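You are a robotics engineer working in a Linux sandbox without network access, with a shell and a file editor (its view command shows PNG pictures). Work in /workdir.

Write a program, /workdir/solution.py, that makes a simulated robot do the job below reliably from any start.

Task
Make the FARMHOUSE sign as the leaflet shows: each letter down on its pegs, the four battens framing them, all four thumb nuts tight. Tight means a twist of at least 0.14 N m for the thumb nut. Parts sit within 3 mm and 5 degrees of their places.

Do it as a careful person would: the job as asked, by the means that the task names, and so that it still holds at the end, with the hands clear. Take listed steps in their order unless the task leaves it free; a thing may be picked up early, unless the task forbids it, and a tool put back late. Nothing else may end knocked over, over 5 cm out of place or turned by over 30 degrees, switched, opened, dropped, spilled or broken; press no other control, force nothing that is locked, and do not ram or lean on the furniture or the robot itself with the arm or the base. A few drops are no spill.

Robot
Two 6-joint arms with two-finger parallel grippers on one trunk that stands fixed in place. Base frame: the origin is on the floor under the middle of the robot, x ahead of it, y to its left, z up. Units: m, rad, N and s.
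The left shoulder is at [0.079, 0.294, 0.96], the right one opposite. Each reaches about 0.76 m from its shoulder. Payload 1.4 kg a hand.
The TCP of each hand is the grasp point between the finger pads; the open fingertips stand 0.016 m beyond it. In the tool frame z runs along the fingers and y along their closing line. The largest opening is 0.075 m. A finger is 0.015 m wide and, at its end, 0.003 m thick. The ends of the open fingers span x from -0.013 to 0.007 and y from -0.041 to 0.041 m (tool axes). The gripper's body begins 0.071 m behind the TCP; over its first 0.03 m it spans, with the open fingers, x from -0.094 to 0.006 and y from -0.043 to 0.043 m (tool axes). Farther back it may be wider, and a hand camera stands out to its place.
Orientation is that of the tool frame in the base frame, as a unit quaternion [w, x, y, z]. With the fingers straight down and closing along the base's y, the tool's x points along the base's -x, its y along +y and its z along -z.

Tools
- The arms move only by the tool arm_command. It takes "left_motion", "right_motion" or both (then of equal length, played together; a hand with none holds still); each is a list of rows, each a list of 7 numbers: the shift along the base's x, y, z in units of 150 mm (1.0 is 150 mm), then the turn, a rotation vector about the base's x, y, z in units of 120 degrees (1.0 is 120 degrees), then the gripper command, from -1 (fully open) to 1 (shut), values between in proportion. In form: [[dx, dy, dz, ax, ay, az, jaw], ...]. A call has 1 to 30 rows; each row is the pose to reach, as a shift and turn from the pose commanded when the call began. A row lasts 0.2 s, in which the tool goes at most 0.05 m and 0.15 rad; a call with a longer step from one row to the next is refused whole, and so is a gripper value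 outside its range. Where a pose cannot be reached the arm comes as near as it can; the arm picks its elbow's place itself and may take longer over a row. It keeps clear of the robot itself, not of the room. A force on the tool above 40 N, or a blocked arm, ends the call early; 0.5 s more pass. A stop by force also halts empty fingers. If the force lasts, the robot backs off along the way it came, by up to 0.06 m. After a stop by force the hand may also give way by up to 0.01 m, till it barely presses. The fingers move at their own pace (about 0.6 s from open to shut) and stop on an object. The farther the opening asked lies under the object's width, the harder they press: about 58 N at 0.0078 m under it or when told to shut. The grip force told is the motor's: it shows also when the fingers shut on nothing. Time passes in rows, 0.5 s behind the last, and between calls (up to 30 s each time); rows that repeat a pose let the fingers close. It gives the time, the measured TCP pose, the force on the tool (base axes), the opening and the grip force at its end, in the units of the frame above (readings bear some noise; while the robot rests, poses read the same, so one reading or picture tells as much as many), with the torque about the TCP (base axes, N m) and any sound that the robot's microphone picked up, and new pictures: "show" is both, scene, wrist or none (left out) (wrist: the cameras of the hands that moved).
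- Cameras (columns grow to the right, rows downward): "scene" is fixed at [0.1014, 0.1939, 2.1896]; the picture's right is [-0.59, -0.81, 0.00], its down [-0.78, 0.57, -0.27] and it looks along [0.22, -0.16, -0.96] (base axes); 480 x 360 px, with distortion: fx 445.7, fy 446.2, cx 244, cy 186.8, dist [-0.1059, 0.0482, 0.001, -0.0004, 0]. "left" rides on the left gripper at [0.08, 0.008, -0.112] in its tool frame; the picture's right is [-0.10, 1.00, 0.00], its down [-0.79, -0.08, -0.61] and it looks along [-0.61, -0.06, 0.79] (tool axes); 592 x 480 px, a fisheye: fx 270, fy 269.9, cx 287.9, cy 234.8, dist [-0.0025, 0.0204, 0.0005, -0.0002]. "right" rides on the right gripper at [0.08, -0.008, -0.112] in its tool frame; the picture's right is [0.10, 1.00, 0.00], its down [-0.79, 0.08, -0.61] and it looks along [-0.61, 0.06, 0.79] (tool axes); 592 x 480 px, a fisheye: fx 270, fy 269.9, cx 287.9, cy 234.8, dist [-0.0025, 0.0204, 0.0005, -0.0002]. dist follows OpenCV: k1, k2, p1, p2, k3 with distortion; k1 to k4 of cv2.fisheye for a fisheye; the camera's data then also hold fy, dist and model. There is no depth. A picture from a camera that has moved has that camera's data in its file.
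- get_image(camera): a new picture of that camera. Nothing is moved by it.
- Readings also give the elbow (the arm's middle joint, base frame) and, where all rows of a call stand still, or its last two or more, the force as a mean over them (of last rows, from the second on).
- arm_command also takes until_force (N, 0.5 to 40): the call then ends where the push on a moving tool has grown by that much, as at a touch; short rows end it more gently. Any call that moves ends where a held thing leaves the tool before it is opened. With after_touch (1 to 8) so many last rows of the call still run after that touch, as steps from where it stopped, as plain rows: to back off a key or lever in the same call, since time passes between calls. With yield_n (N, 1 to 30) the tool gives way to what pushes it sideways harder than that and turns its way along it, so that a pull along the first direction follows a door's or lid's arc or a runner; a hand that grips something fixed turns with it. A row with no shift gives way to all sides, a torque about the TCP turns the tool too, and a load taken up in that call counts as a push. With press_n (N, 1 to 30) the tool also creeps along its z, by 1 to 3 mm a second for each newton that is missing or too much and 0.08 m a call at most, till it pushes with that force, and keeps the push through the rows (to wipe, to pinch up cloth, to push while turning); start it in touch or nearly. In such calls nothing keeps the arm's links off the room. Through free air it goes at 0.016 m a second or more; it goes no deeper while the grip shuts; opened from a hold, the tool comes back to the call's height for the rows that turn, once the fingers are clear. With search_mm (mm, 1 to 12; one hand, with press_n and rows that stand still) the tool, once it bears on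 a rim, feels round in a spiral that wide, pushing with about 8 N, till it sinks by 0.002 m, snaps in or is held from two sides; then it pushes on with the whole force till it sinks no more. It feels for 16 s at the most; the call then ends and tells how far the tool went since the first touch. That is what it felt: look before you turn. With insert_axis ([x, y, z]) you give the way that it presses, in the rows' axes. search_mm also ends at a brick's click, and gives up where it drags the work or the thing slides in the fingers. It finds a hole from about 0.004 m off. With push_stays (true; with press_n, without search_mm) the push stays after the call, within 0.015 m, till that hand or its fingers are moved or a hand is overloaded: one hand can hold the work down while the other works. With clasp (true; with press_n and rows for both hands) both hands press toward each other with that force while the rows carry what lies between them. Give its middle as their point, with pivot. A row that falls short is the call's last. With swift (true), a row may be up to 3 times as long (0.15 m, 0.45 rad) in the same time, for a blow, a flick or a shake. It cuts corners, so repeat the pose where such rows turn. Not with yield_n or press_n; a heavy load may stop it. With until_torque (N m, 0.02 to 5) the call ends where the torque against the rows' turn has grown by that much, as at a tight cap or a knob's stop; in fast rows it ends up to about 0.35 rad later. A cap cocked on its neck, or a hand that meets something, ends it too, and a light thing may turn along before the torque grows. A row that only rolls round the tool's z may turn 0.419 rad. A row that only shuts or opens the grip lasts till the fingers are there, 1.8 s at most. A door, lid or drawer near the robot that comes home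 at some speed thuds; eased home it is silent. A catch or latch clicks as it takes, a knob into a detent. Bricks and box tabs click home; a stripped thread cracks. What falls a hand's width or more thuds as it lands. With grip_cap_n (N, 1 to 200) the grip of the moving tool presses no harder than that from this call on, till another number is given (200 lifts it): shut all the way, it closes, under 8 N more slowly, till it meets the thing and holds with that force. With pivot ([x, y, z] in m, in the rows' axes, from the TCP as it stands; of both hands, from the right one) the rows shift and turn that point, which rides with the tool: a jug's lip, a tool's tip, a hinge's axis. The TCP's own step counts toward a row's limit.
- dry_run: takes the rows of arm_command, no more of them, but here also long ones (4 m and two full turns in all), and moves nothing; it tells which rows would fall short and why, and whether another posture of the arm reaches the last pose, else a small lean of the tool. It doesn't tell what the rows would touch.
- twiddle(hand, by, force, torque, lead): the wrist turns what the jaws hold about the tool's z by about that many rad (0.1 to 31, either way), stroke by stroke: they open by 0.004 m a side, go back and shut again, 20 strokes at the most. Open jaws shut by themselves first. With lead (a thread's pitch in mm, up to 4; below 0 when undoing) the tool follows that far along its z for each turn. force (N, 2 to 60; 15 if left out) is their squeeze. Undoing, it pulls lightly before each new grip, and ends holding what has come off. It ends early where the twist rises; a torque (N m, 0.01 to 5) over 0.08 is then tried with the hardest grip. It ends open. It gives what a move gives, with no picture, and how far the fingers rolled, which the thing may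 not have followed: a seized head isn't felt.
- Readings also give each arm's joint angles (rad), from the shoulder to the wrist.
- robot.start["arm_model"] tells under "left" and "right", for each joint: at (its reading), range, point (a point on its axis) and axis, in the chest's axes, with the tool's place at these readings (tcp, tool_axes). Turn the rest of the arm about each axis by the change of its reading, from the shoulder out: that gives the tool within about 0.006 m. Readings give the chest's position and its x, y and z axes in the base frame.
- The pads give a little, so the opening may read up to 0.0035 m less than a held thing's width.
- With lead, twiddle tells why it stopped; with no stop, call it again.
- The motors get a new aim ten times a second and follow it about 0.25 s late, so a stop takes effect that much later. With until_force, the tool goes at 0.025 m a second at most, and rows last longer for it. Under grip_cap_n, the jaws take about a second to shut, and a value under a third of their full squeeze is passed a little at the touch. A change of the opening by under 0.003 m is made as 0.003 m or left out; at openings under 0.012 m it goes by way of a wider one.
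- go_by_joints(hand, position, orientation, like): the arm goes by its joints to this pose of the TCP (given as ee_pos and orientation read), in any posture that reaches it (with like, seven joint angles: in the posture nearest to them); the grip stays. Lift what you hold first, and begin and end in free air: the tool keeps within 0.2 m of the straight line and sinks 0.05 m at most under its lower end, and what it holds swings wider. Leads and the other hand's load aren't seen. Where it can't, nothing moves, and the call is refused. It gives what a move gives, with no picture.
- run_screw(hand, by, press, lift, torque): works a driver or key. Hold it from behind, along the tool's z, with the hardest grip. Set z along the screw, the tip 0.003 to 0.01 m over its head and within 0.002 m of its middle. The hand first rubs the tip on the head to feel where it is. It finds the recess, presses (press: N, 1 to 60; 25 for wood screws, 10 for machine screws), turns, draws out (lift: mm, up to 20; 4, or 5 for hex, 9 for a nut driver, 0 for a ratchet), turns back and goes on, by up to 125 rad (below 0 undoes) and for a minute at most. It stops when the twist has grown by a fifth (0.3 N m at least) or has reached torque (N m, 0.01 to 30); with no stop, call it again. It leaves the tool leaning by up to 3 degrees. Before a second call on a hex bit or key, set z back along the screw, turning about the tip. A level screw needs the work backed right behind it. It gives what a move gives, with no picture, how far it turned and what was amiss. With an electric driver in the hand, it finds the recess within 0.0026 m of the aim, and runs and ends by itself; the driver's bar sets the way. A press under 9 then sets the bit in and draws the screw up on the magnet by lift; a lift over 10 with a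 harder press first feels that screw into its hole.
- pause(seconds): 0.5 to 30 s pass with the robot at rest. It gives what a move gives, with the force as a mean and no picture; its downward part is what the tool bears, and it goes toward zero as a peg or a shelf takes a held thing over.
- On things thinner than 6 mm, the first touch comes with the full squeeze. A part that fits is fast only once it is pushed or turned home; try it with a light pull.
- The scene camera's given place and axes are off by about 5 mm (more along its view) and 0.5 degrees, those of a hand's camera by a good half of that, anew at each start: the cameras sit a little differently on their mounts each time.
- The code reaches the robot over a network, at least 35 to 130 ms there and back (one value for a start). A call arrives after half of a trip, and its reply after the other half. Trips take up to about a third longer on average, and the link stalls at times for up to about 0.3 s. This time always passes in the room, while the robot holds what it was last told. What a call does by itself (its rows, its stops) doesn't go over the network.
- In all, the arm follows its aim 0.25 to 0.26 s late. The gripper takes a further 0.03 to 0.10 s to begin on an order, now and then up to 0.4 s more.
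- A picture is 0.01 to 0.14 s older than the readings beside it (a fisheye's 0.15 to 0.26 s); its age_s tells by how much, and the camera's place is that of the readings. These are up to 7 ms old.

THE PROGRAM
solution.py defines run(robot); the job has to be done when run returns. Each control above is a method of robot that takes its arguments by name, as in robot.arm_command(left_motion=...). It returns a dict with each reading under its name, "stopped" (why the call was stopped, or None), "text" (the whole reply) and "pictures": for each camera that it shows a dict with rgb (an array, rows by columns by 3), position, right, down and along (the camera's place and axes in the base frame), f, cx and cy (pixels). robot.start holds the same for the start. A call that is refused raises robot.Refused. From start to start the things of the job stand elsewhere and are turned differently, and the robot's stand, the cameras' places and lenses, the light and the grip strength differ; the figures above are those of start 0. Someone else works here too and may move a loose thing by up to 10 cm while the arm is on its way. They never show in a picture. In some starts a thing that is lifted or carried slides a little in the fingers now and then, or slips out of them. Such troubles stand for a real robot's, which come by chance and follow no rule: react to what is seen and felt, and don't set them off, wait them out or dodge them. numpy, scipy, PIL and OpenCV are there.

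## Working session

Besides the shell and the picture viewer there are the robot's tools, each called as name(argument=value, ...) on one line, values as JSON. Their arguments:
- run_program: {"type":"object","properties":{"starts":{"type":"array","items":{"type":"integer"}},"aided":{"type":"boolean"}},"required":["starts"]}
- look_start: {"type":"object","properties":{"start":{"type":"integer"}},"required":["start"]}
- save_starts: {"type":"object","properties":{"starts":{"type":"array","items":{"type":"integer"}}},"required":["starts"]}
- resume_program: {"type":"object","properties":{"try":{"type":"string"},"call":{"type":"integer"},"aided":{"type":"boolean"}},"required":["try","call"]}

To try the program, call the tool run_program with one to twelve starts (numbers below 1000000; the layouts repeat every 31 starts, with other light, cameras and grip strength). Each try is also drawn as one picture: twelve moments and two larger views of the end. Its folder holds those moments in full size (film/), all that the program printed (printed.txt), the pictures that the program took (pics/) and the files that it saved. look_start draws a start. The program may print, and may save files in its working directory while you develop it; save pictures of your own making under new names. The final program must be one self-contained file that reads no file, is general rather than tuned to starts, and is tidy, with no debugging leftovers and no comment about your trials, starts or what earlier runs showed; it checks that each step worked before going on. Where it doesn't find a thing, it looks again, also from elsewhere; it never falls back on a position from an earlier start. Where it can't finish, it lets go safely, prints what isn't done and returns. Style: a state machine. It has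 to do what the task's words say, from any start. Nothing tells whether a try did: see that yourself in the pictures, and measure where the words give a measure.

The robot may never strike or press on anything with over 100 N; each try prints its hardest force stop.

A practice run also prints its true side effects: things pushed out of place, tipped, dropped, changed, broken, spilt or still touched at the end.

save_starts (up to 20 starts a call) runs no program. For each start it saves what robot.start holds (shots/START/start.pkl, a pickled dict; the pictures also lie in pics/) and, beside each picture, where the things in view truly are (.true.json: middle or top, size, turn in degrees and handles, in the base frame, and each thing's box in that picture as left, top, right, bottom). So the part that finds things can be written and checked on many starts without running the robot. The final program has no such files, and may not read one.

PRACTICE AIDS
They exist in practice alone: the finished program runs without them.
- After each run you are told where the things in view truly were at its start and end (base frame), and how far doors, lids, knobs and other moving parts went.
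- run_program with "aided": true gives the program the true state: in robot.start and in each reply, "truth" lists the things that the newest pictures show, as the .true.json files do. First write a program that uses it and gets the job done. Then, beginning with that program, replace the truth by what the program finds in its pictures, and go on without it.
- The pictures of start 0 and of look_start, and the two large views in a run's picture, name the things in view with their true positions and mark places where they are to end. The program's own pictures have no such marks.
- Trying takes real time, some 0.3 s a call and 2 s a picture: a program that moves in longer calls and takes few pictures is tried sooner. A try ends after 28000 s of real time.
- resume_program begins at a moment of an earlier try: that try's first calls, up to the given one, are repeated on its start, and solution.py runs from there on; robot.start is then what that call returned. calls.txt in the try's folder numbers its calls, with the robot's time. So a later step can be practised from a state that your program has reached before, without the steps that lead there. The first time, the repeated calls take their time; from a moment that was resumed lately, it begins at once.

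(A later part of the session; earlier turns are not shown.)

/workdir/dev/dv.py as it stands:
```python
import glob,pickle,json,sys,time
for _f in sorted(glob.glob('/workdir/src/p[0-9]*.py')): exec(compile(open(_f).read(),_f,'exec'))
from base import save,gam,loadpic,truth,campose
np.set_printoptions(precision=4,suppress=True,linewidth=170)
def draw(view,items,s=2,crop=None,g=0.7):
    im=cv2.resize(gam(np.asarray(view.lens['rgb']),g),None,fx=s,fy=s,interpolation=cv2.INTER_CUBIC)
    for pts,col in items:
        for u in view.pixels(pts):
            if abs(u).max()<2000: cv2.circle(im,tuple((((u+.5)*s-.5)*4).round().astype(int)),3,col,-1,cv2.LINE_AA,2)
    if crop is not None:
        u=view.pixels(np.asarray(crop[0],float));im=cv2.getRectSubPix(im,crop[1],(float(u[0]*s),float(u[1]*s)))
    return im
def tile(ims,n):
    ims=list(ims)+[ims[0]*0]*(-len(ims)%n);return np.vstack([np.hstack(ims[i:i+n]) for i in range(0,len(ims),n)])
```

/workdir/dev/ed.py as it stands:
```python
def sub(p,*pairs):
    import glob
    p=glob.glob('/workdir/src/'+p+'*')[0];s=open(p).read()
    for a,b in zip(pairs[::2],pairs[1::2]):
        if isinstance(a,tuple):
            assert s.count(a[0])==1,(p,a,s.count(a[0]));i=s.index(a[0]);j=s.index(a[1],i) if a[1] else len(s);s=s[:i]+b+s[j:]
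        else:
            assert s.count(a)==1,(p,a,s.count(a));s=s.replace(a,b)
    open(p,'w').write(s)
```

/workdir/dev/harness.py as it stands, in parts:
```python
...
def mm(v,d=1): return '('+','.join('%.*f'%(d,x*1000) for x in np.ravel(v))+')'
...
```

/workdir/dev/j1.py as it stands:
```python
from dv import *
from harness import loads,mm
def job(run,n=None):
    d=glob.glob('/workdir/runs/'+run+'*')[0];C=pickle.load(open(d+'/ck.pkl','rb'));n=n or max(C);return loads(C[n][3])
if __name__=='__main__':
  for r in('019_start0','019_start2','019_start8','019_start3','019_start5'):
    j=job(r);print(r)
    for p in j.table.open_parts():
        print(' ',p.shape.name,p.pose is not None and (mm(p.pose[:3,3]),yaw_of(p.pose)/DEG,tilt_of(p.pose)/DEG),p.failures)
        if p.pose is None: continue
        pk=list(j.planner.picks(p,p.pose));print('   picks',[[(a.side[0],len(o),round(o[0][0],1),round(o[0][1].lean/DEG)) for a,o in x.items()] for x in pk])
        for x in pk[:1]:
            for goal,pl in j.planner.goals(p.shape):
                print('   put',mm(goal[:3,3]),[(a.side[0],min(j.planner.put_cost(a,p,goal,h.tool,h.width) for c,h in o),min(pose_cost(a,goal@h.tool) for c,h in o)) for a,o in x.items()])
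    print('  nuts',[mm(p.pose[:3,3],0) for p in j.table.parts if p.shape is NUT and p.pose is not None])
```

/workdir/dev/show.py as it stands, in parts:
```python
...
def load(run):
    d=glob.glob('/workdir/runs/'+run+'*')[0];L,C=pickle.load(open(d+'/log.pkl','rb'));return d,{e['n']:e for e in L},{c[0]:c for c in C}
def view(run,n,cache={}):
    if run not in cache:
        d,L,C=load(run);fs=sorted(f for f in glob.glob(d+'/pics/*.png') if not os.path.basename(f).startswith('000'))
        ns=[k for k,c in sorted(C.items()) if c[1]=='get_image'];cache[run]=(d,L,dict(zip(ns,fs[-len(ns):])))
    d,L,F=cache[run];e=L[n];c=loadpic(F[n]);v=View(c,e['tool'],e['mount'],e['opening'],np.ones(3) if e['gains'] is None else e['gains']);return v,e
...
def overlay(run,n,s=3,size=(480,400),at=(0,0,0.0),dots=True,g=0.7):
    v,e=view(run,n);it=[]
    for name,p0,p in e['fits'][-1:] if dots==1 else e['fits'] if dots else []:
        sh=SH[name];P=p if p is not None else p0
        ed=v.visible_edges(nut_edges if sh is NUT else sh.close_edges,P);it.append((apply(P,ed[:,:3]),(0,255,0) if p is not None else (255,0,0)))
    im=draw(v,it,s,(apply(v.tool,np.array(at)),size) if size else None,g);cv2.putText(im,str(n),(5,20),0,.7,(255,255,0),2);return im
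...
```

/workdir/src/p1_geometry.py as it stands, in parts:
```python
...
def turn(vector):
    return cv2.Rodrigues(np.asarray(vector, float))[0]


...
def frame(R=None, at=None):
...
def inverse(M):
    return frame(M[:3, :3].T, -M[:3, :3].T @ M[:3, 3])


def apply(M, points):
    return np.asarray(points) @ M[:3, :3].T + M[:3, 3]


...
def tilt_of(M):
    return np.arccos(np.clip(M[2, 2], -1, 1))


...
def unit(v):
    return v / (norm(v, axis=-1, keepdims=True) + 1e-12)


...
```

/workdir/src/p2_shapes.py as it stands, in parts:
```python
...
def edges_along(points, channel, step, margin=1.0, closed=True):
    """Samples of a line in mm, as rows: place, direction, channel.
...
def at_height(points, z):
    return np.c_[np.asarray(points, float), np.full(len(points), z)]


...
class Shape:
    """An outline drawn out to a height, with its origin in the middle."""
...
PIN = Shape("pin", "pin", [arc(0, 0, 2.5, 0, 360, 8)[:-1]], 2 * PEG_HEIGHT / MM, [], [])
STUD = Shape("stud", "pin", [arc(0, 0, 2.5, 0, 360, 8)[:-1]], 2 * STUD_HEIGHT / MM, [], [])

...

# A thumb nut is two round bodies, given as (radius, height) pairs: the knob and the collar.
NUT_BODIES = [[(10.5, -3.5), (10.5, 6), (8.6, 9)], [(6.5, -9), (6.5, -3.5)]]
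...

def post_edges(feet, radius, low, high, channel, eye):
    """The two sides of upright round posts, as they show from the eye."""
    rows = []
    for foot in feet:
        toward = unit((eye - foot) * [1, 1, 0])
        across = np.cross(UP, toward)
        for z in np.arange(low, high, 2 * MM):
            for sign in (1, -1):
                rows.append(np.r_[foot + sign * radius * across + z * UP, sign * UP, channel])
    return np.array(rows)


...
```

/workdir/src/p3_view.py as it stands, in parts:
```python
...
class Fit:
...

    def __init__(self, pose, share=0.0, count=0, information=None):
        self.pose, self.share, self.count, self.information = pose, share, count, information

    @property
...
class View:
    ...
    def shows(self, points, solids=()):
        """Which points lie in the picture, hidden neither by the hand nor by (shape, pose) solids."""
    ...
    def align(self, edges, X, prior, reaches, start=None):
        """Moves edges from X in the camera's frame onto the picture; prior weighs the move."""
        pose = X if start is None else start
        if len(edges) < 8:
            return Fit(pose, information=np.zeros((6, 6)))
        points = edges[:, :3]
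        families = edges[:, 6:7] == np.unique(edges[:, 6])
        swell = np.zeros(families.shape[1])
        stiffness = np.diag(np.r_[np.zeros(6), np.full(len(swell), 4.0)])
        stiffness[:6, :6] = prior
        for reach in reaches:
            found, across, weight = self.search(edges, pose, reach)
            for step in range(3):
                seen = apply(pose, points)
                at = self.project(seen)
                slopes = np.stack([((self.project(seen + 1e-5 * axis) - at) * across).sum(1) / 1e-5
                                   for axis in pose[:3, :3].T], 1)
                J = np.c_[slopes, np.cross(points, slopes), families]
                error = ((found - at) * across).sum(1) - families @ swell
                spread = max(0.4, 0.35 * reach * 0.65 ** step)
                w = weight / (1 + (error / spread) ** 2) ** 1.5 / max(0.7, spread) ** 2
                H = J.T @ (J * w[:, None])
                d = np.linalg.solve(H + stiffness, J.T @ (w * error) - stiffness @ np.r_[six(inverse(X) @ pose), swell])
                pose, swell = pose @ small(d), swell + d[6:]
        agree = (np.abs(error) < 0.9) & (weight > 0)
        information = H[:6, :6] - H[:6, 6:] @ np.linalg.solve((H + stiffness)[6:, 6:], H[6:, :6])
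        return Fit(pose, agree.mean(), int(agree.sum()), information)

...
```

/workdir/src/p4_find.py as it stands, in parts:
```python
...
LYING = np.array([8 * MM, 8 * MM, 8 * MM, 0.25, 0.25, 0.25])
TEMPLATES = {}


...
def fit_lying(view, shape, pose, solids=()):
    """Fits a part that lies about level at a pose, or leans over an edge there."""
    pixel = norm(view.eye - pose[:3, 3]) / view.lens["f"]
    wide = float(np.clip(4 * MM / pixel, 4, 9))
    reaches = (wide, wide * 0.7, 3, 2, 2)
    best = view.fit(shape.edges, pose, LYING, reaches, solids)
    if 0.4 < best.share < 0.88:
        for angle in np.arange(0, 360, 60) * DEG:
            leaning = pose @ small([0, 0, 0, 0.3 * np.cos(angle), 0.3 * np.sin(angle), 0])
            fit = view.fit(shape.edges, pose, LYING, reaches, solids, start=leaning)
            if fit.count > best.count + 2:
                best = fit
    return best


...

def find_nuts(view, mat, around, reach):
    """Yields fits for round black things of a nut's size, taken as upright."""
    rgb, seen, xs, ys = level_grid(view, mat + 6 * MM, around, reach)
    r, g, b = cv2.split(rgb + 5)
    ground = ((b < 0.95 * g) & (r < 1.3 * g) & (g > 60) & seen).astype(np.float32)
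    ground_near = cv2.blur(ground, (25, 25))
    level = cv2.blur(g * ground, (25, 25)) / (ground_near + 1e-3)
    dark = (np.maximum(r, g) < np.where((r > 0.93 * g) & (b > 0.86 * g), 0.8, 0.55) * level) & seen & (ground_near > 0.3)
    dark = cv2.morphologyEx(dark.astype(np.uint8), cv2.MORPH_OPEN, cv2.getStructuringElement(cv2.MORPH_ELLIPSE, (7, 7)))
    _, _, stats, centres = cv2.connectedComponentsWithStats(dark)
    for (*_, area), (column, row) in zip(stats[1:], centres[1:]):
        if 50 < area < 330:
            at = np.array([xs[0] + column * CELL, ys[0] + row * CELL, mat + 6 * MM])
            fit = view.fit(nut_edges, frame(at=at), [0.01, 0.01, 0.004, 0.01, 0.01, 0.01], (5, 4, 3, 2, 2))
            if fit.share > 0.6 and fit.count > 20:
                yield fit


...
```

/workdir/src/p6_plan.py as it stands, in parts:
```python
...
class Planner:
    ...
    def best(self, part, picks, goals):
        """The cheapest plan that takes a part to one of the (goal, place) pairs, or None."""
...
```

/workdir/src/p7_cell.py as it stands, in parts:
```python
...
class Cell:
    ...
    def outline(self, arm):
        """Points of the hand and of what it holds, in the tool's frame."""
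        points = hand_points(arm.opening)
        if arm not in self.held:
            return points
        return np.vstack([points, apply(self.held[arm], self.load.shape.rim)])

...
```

View /workdir/v/o.png

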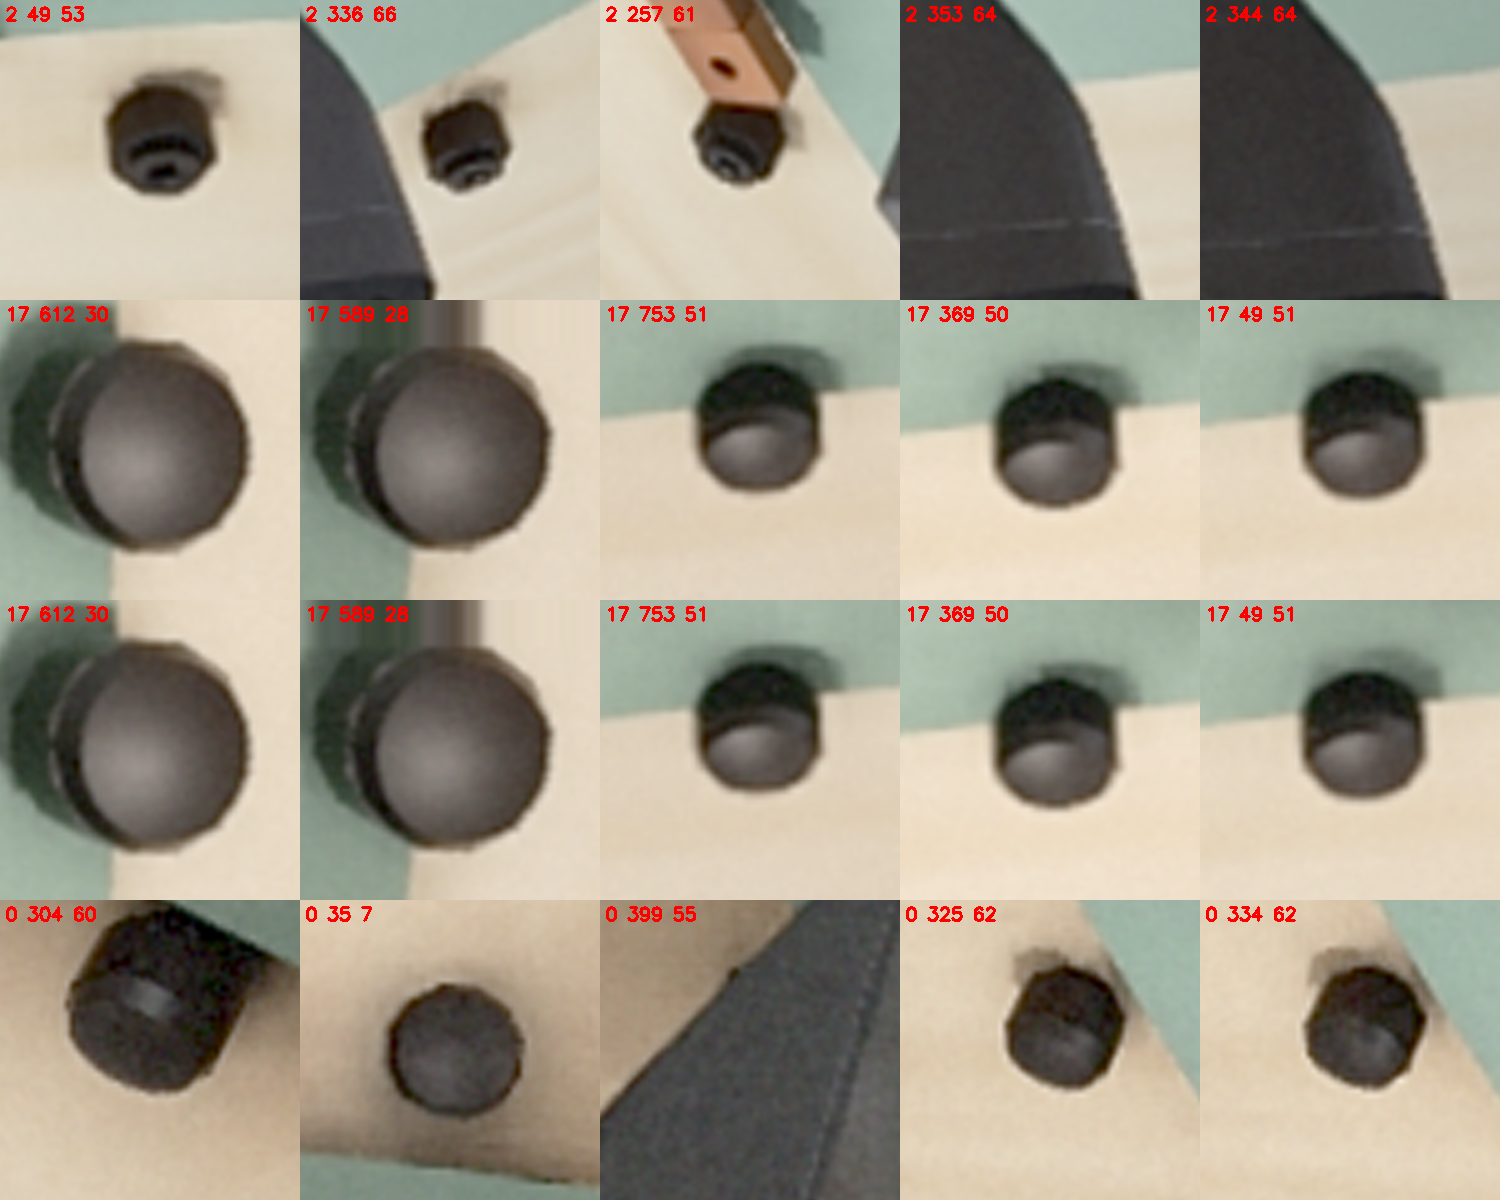

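```bash
cd /workdir; rm -rf old/src_021; cp -r src old/src_021; cat > dev/x6.py <<'E'
from ed import sub
sub('p2',
('''# A thumb nut is two round bodies''','''def post_edges'''),
'''
class Nut(Shape):
    """A thumb nut: two round bodies, the knob and the collar. It can lie at each of the TILTS."""

    BODIES = [[(10.5, -3.5), (10.5, 6), (8.6, 9)], [(6.5, -9), (6.5, -3.5)]]
    TILTS = np.array([0, 54, 90, 122, 180]) * DEG
    WIDTH = 21 * MM

    def __init__(self):
        super().__init__("thumb nut", "nut", [arc(0, 0, 11, 0, 360, 16)[:-1]], 18.0, [(0, 0)], [])
        self.bodies = [np.vstack([at_height(arc(0, 0, radius, 0, 360, 24)[:-1], z) for radius, z in body])
                       for body in self.BODIES]
        self.rim = np.vstack(self.bodies)[::2] * MM
        self.bore = edges_along(at_height(arc(0, 0, 2.5, 0, 360, 12)[:-1], -9), LIGHT, 1.0, 0.0)

    def edges(self, eye):
        """The outline against what lies behind, and the bore if that shows."""
        ahead = unit(eye)
        right = unit(np.cross([0.36, 0.48, 0.8] if abs(ahead[2]) < 0.3 else [1, 0, 0], ahead))
        plane = np.array([right, np.cross(ahead, right)])

        def on_plane(points):
            return np.float32((points - eye) @ plane.T / ((eye - points) @ ahead)[:, None] * norm(eye) / MM)

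        hulls = [body[cv2.convexHull(on_plane(body * MM), returnPoints=False)[:, 0]] for body in self.bodies]
        rows = [self.bore * [1, 1, 1, -1, -1, -1, 1]] if ahead[2] < -0.5 else []
        for own, other in (hulls, hulls[::-1]):
            edges, cover = edges_along(own, LIGHT, 1.5, 0.0), on_plane(other * MM)
            rows.append(edges[[cv2.pointPolygonTest(cover, at.tolist(), True) < -0.3 for at in on_plane(edges[:, :3])]])
        return np.vstack(rows)


NUT = Nut()


def floor_at(point):
    """The height of the board, the mat or the table under a point."""
    for solid, place, height in ((BOARD, np.eye(4), 0.0), (MAT, MAT_PLACE, MAT_Z)):
        if (np.abs(point[:2] - place[:2, 3]) < solid.outline.max(0)).all():
            return height
    return TABLE_Z


def resting(shape, pose, eye=None):
    """The pose in which a part lies squarely on its floor, if it nearly does; it keeps its line of sight."""
    centre, tilt = pose[:3, 3], tilt_of(pose)
    stable = NUT.TILTS[np.abs(NUT.TILTS - tilt).argmin()] if shape is NUT else 0.0
    R = turn(unit(np.cross(UP, pose[:3, 2])) * (stable - tilt)) @ pose[:3, :3]
    rise = floor_at(centre) - (shape.rim @ R[2]).min() - centre[2]
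    if abs(rise) > 9 * MM or (shape is not NUT and tilt > 4 * DEG):
        return pose
    way = UP if eye is None else eye - centre
    return frame(R, centre + way * rise / way[2])


''',
'''STUD = Shape("stud", "pin", [arc(0, 0, 2.5, 0, 360, 8)[:-1]], 2 * STUD_HEIGHT / MM, [], [])''',
'''STUD = Shape("stud", "pin", [arc(0, 0, 5.5, 0, 360, 8)[:-1]], 2 * STUD_HEIGHT / MM, [], [])''')
sub('p3',
'''    def __init__(self, pose, share=0.0, count=0, information=None):
        self.pose, self.share, self.count, self.information = pose, share, count, information
''','''    def __init__(self, pose, share=0.0, count=0, information=None, closeness=0.0):
        self.pose, self.share, self.count, self.information = pose, share, count, information
        self.closeness = closeness
''',
'''        return Fit(pose, agree.mean(), int(agree.sum()), information)''',
'''        return Fit(pose, agree.mean(), int(agree.sum()), information, np.mean(weight / (1 + (error / 0.5) ** 2)))''')
sub('p4',
'''    best = view.fit(shape.edges, pose, LYING, reaches, solids)
    if 0.4 < best.share < 0.88:''','''    best = view.fit(shape.edges, pose, LYING_LONG if shape is LONG else LYING, reaches, solids)
    if 0.4 < best.share < 0.88 and shape is not LONG:''',
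'''TEMPLATES = {}
''','''LYING_LONG = np.array([8 * MM, 8 * MM, 3 * MM, 0.1, 0.008, 0.05])
TEMPLATES = {}
''',
'''def find_nuts(view, mat, around, reach):
    """Yields fits for round black things of a nut's size, taken as upright."""''',
'''def fit_nut(view, centre, solids=()):
    """Fits a nut near a point in each of the ways in which it can lie, and gives the likeliest fit."""
    def fit_as(at, yaw, tilt):
        pose = resting(NUT, frame(turn(UP * yaw) @ turn([0, tilt, 0]), at), view.eye)
        spread = [6 * MM, 6 * MM, 2 * MM] + [0.01] * 3 if tilt in (0, np.pi) else [4 * MM] * 3 + [0.15, 0.03, 0.01]
        return view.fit(NUT.edges, pose, spread, (7, 5, 3, 2, 2), solids)

    upright = fit_as(centre, 0, 0)
    if upright.share < 0.4:
        return upright
    others = [fit_as(upright.pose[:3, 3], yaw, tilt) for tilt in NUT.TILTS[1:]
              for yaw in ([0] if tilt == np.pi else np.arange(0, 360, 30) * DEG)]
    upright.others = others
    other = max(others, key=lambda fit: fit.closeness)
    return other if other.closeness > upright.closeness + 0.05 else upright


def find_nuts(view, mat, around, reach):
    """Yields fits for round black things of a nut's size."""''',
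'''            fit = view.fit(nut_edges, frame(at=at), [0.01, 0.01, 0.004, 0.01, 0.01, 0.01], (5, 4, 3, 2, 2))
''','''            fit = fit_nut(view, at)
''')
E
cd dev; python3 x6.py; sed -i 's/nut_edges if sh is NUT else sh.close_edges/sh.close_edges/' show.py; cat > n2.py <<'E'
from j1 import *
from show import load,view
import dv
for r in('019_start2','019_start17','019_start0','019_start5'):
    d,L,C=load(r);j=job(r)
    Ps=[resting(NUT,p.pose)[:3,3] for p in j.table.parts if p.shape is NUT and p.pose is not None]+([np.array([-.473,.105,-.007])] if '17' in r else [])
    for P in Ps:
        c=[]
        for n,e in L.items():
            cam=e['tool']@e['mount'];q=apply(inverse(cam),P)
            if q[2]>0.6*norm(q) and norm(q)<.3: c.append((norm(q),n))
        c.sort();sel=[]
        for dd,n in c:
            if all(abs(n-m)>6 for m in sel) and len(sel)<5:
                v,e=view(r,n)
                if not v.shows(P+NUT.rim).all(): continue
                sel.append(n);t0=time.time()
                def fit_as(at, yaw, tilt):
                    pose = resting(NUT, frame(turn(UP * yaw) @ turn([0, tilt, 0]), at), v.eye)
                    spread = [6 * MM, 6 * MM, 2 * MM] + [0.01] * 3 if tilt in (0, np.pi) else [4 * MM] * 3 + [0.15, 0.03, 0.01]
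                    return v.fit(NUT.edges, pose, spread, (7, 5, 3, 2, 2))
                u=fit_as(P,0,0);u=fit_as(u.pose[:3,3],0,0)
                o=[max((fit_as(u.pose[:3,3],y,t) for y in([0] if t==np.pi else np.arange(0,360,30)*DEG)),key=lambda f:f.closeness) for t in NUT.TILTS[1:]]
                print(r[4:],mm(P,0),n,'d%.0f a%.0f'%(dd*1e3,np.arccos(unit(v.eye-P)[2])/DEG),' '.join('%.2f'%f.closeness for f in [u]+o),'sh%.2f'%u.share,mm(u.pose[:3,3]-P),'%.1fs'%(time.time()-t0))
E
python3 n2.py
```

```text
start2 (257,-157,-1) 105 d165 a31 0.66 0.66 0.56 0.59 0.54 sh0.70 (-0.5,-0.9,0.1) 0.3s
start2 (257,-157,-1) 170 d169 a32 0.62 0.66 0.57 0.54 0.48 sh0.68 (0.7,-1.5,0.1) 0.3s
start2 (257,-157,-1) 409 d196 a45 0.83 0.76 0.75 0.60 0.67 sh0.94 (1.5,1.6,-0.0) 0.3s
start2 (257,-157,-1) 416 d204 a42 0.93 0.76 0.78 0.64 0.75 sh1.00 (1.3,1.3,-0.0) 0.3s
start2 (257,-157,-1) 30 d209 a7 0.87 0.70 0.43 0.60 0.72 sh1.00 (0.3,-0.1,-0.2) 0.3s
start2 (344,245,-9) 36 d296 a58 0.79 0.78 0.81 0.69 0.63 sh0.93 (5.3,-2.5,-0.3) 0.3s
start2 (-377,199,-9) 49 d261 a53 0.85 0.75 0.82 0.67 0.67 sh0.93 (-1.9,-0.2,-0.4) 0.3s
start17 (412,4,-1) 738 d178 a28 0.70 0.70 0.56 0.63 0.61 sh0.92 (-1.1,-2.4,0.0) 0.3s
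start17 (412,4,-1) 34 d179 a28 0.71 0.62 0.54 0.64 0.60 sh0.85 (-0.9,-2.0,0.0) 0.3s
start17 (412,4,-1) 354 d179 a29 0.75 0.67 0.59 0.59 0.63 sh0.93 (-0.3,-2.1,0.1) 0.3s
start17 (412,4,-1) 409 d201 a64 0.68 0.71 0.56 0.59 0.49 sh0.77 (-3.0,-1.2,-0.8) 0.3s
start17 (412,4,-1) 239 d253 a57 0.89 0.81 0.86 0.70 0.60 sh1.00 (1.4,-5.1,-0.4) 0.3s
start17 (250,256,-9) 613 d222 a53 0.76 0.68 0.67 0.57 0.49 sh0.81 (3.0,2.8,-0.4) 0.3s
start17 (250,256,-9) 374 d256 a53 0.86 0.70 0.75 0.61 0.61 sh0.95 (3.3,0.7,-0.3) 0.3s
start17 (250,256,-9) 590 d276 a37 0.86 0.79 0.75 0.66 0.72 sh0.95 (1.9,3.5,-0.2) 0.3s
start17 (-345,173,-9) 612 d153 a29 0.79 0.60 0.56 0.55 0.65 sh0.89 (-1.3,-5.3,7.9) 0.3s
start17 (-345,173,-9) 753 d235 a50 0.85 0.82 0.92 0.72 0.67 sh0.94 (-2.3,-11.4,7.2) 0.3s
start17 (-345,173,-9) 369 d237 a50 0.90 0.80 0.88 0.67 0.67 sh1.00 (-0.6,1.0,0.3) 0.3s
start17 (-345,173,-9) 49 d237 a50 0.86 0.83 0.88 0.72 0.67 sh0.98 (-2.8,-9.7,7.3) 0.3s
start17 (-345,173,-9) 216 d259 a56 0.71 0.61 0.67 0.58 0.50 sh0.76 (-3.8,-12.8,7.3) 0.3s
start17 (-473,105,-7) 387 d214 a46 0.49 0.64 0.75 0.61 0.45 sh0.74 (3.5,3.0,-2.7) 0.3s
start17 (-473,105,-7) 753 d216 a47 0.46 0.57 0.53 0.49 0.37 sh0.59 (4.6,-3.1,-2.3) 0.3s
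start17 (-473,105,-7) 49 d219 a47 0.43 0.64 0.55 0.50 0.39 sh0.64 (3.3,-0.9,-2.3) 0.3s
start17 (-473,105,-7) 369 d220 a46 0.49 0.64 0.54 0.51 0.36 sh0.72 (4.1,0.6,-2.1) 0.3s
start17 (-473,105,-7) 510 d233 a56 0.38 0.61 0.45 0.49 0.46 sh0.55 (4.2,1.8,-2.6) 0.3s
start0 (452,51,-9) 304 d186 a59 0.77 0.70 0.54 0.48 0.47 sh0.89 (-5.1,-2.3,-0.2) 0.3s
start0 (452,51,-9) 35 d222 a7 0.92 0.74 0.46 0.64 0.80 sh1.00 (0.1,-0.6,0.2) 0.3s
start0 (452,51,-9) 325 d265 a61 0.82 0.78 0.73 0.71 0.66 sh0.87 (-3.0,-2.5,-0.1) 0.3s
start0 (452,51,-9) 334 d266 a61 0.78 0.81 0.71 0.72 0.66 sh0.85 (-3.1,-2.7,-0.1) 0.3s
start0 (452,51,-9) 345 d266 a61 0.76 0.79 0.74 0.74 0.67 sh0.91 (-2.8,-2.5,-0.2) 0.3s
start0 (156,204,-9) 40 d228 a15 0.90 0.74 0.57 0.70 0.75 sh1.00 (-0.9,0.7,0.1) 0.3s
start0 (156,204,-9) 489 d247 a55 0.86 0.77 0.84 0.69 0.64 sh0.94 (0.4,0.1,-0.1) 0.3s
start0 (156,204,-9) 226 d271 a53 0.83 0.72 0.81 0.62 0.63 sh0.93 (-2.2,-1.4,-0.1) 0.3s
start0 (156,204,-9) 277 d283 a49 0.84 0.81 0.84 0.66 0.68 sh0.94 (-1.4,-1.0,-0.1) 0.3s
start0 (156,204,-9) 295 d287 a47 0.88 0.78 0.82 0.66 0.69 sh0.96 (-1.4,-1.1,-0.1) 0.3s
start0 (-447,175,-9) 144 d203 a50 0.87 0.75 0.84 0.63 0.65 sh1.00 (-0.5,1.6,-0.4) 0.3s
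start0 (-447,175,-9) 52 d257 a53 0.84 0.84 0.85 0.71 0.64 sh0.96 (1.1,-1.2,-0.6) 0.3s
start0 (-352,170,-1) 52 d232 a50 0.86 0.84 0.86 0.73 0.64 sh1.00 (-0.8,-7.7,-0.6) 0.3s
start5 (409,120,-1) 36 d194 a41 0.89 0.79 0.76 0.63 0.75 sh1.00 (-1.3,-3.8,-0.1) 0.3s
start5 (409,120,-1) 563 d235 a48 0.82 0.77 0.78 0.63 0.67 sh0.94 (-0.3,-3.6,-0.1) 0.3s
start5 (409,120,-1) 491 d236 a58 0.75 0.75 0.81 0.65 0.61 sh0.83 (-3.7,-3.2,-0.2) 0.3s
start5 (409,120,-1) 347 d249 a69 0.72 0.73 0.69 0.72 0.59 sh0.89 (-1.3,-2.7,-0.3) 0.3s
start5 (409,120,-1) 478 d269 a26 0.86 0.84 0.68 0.76 0.73 sh0.90 (-1.0,-3.4,0.0) 0.3s
start5 (329,246,-9) 36 d291 a58 0.82 0.86 0.86 0.71 0.64 sh0.93 (-0.7,5.6,-0.2) 0.3s
start5 (-410,-8,-1) 517 d151 a38 0.91 0.63 0.68 0.53 0.76 sh1.00 (2.0,0.5,-0.3) 0.3s
start5 (-410,-8,-1) 47 d169 a18 0.69 0.64 0.48 0.58 0.57 sh0.78 (2.2,0.5,-0.0) 0.3s
start5 (-410,-8,-1) 533 d203 a50 0.84 0.83 0.80 0.62 0.64 sh0.93 (5.5,1.5,-0.7) 0.3s
start5 (-410,-8,-1) 525 d204 a48 0.86 0.79 0.78 0.66 0.64 sh0.94 (5.8,1.2,-0.6) 0.3s
start5 (-410,-8,-1) 187 d237 a57 0.87 0.71 0.73 0.67 0.58 sh1.00 (2.5,1.1,-0.4) 0.3s
```

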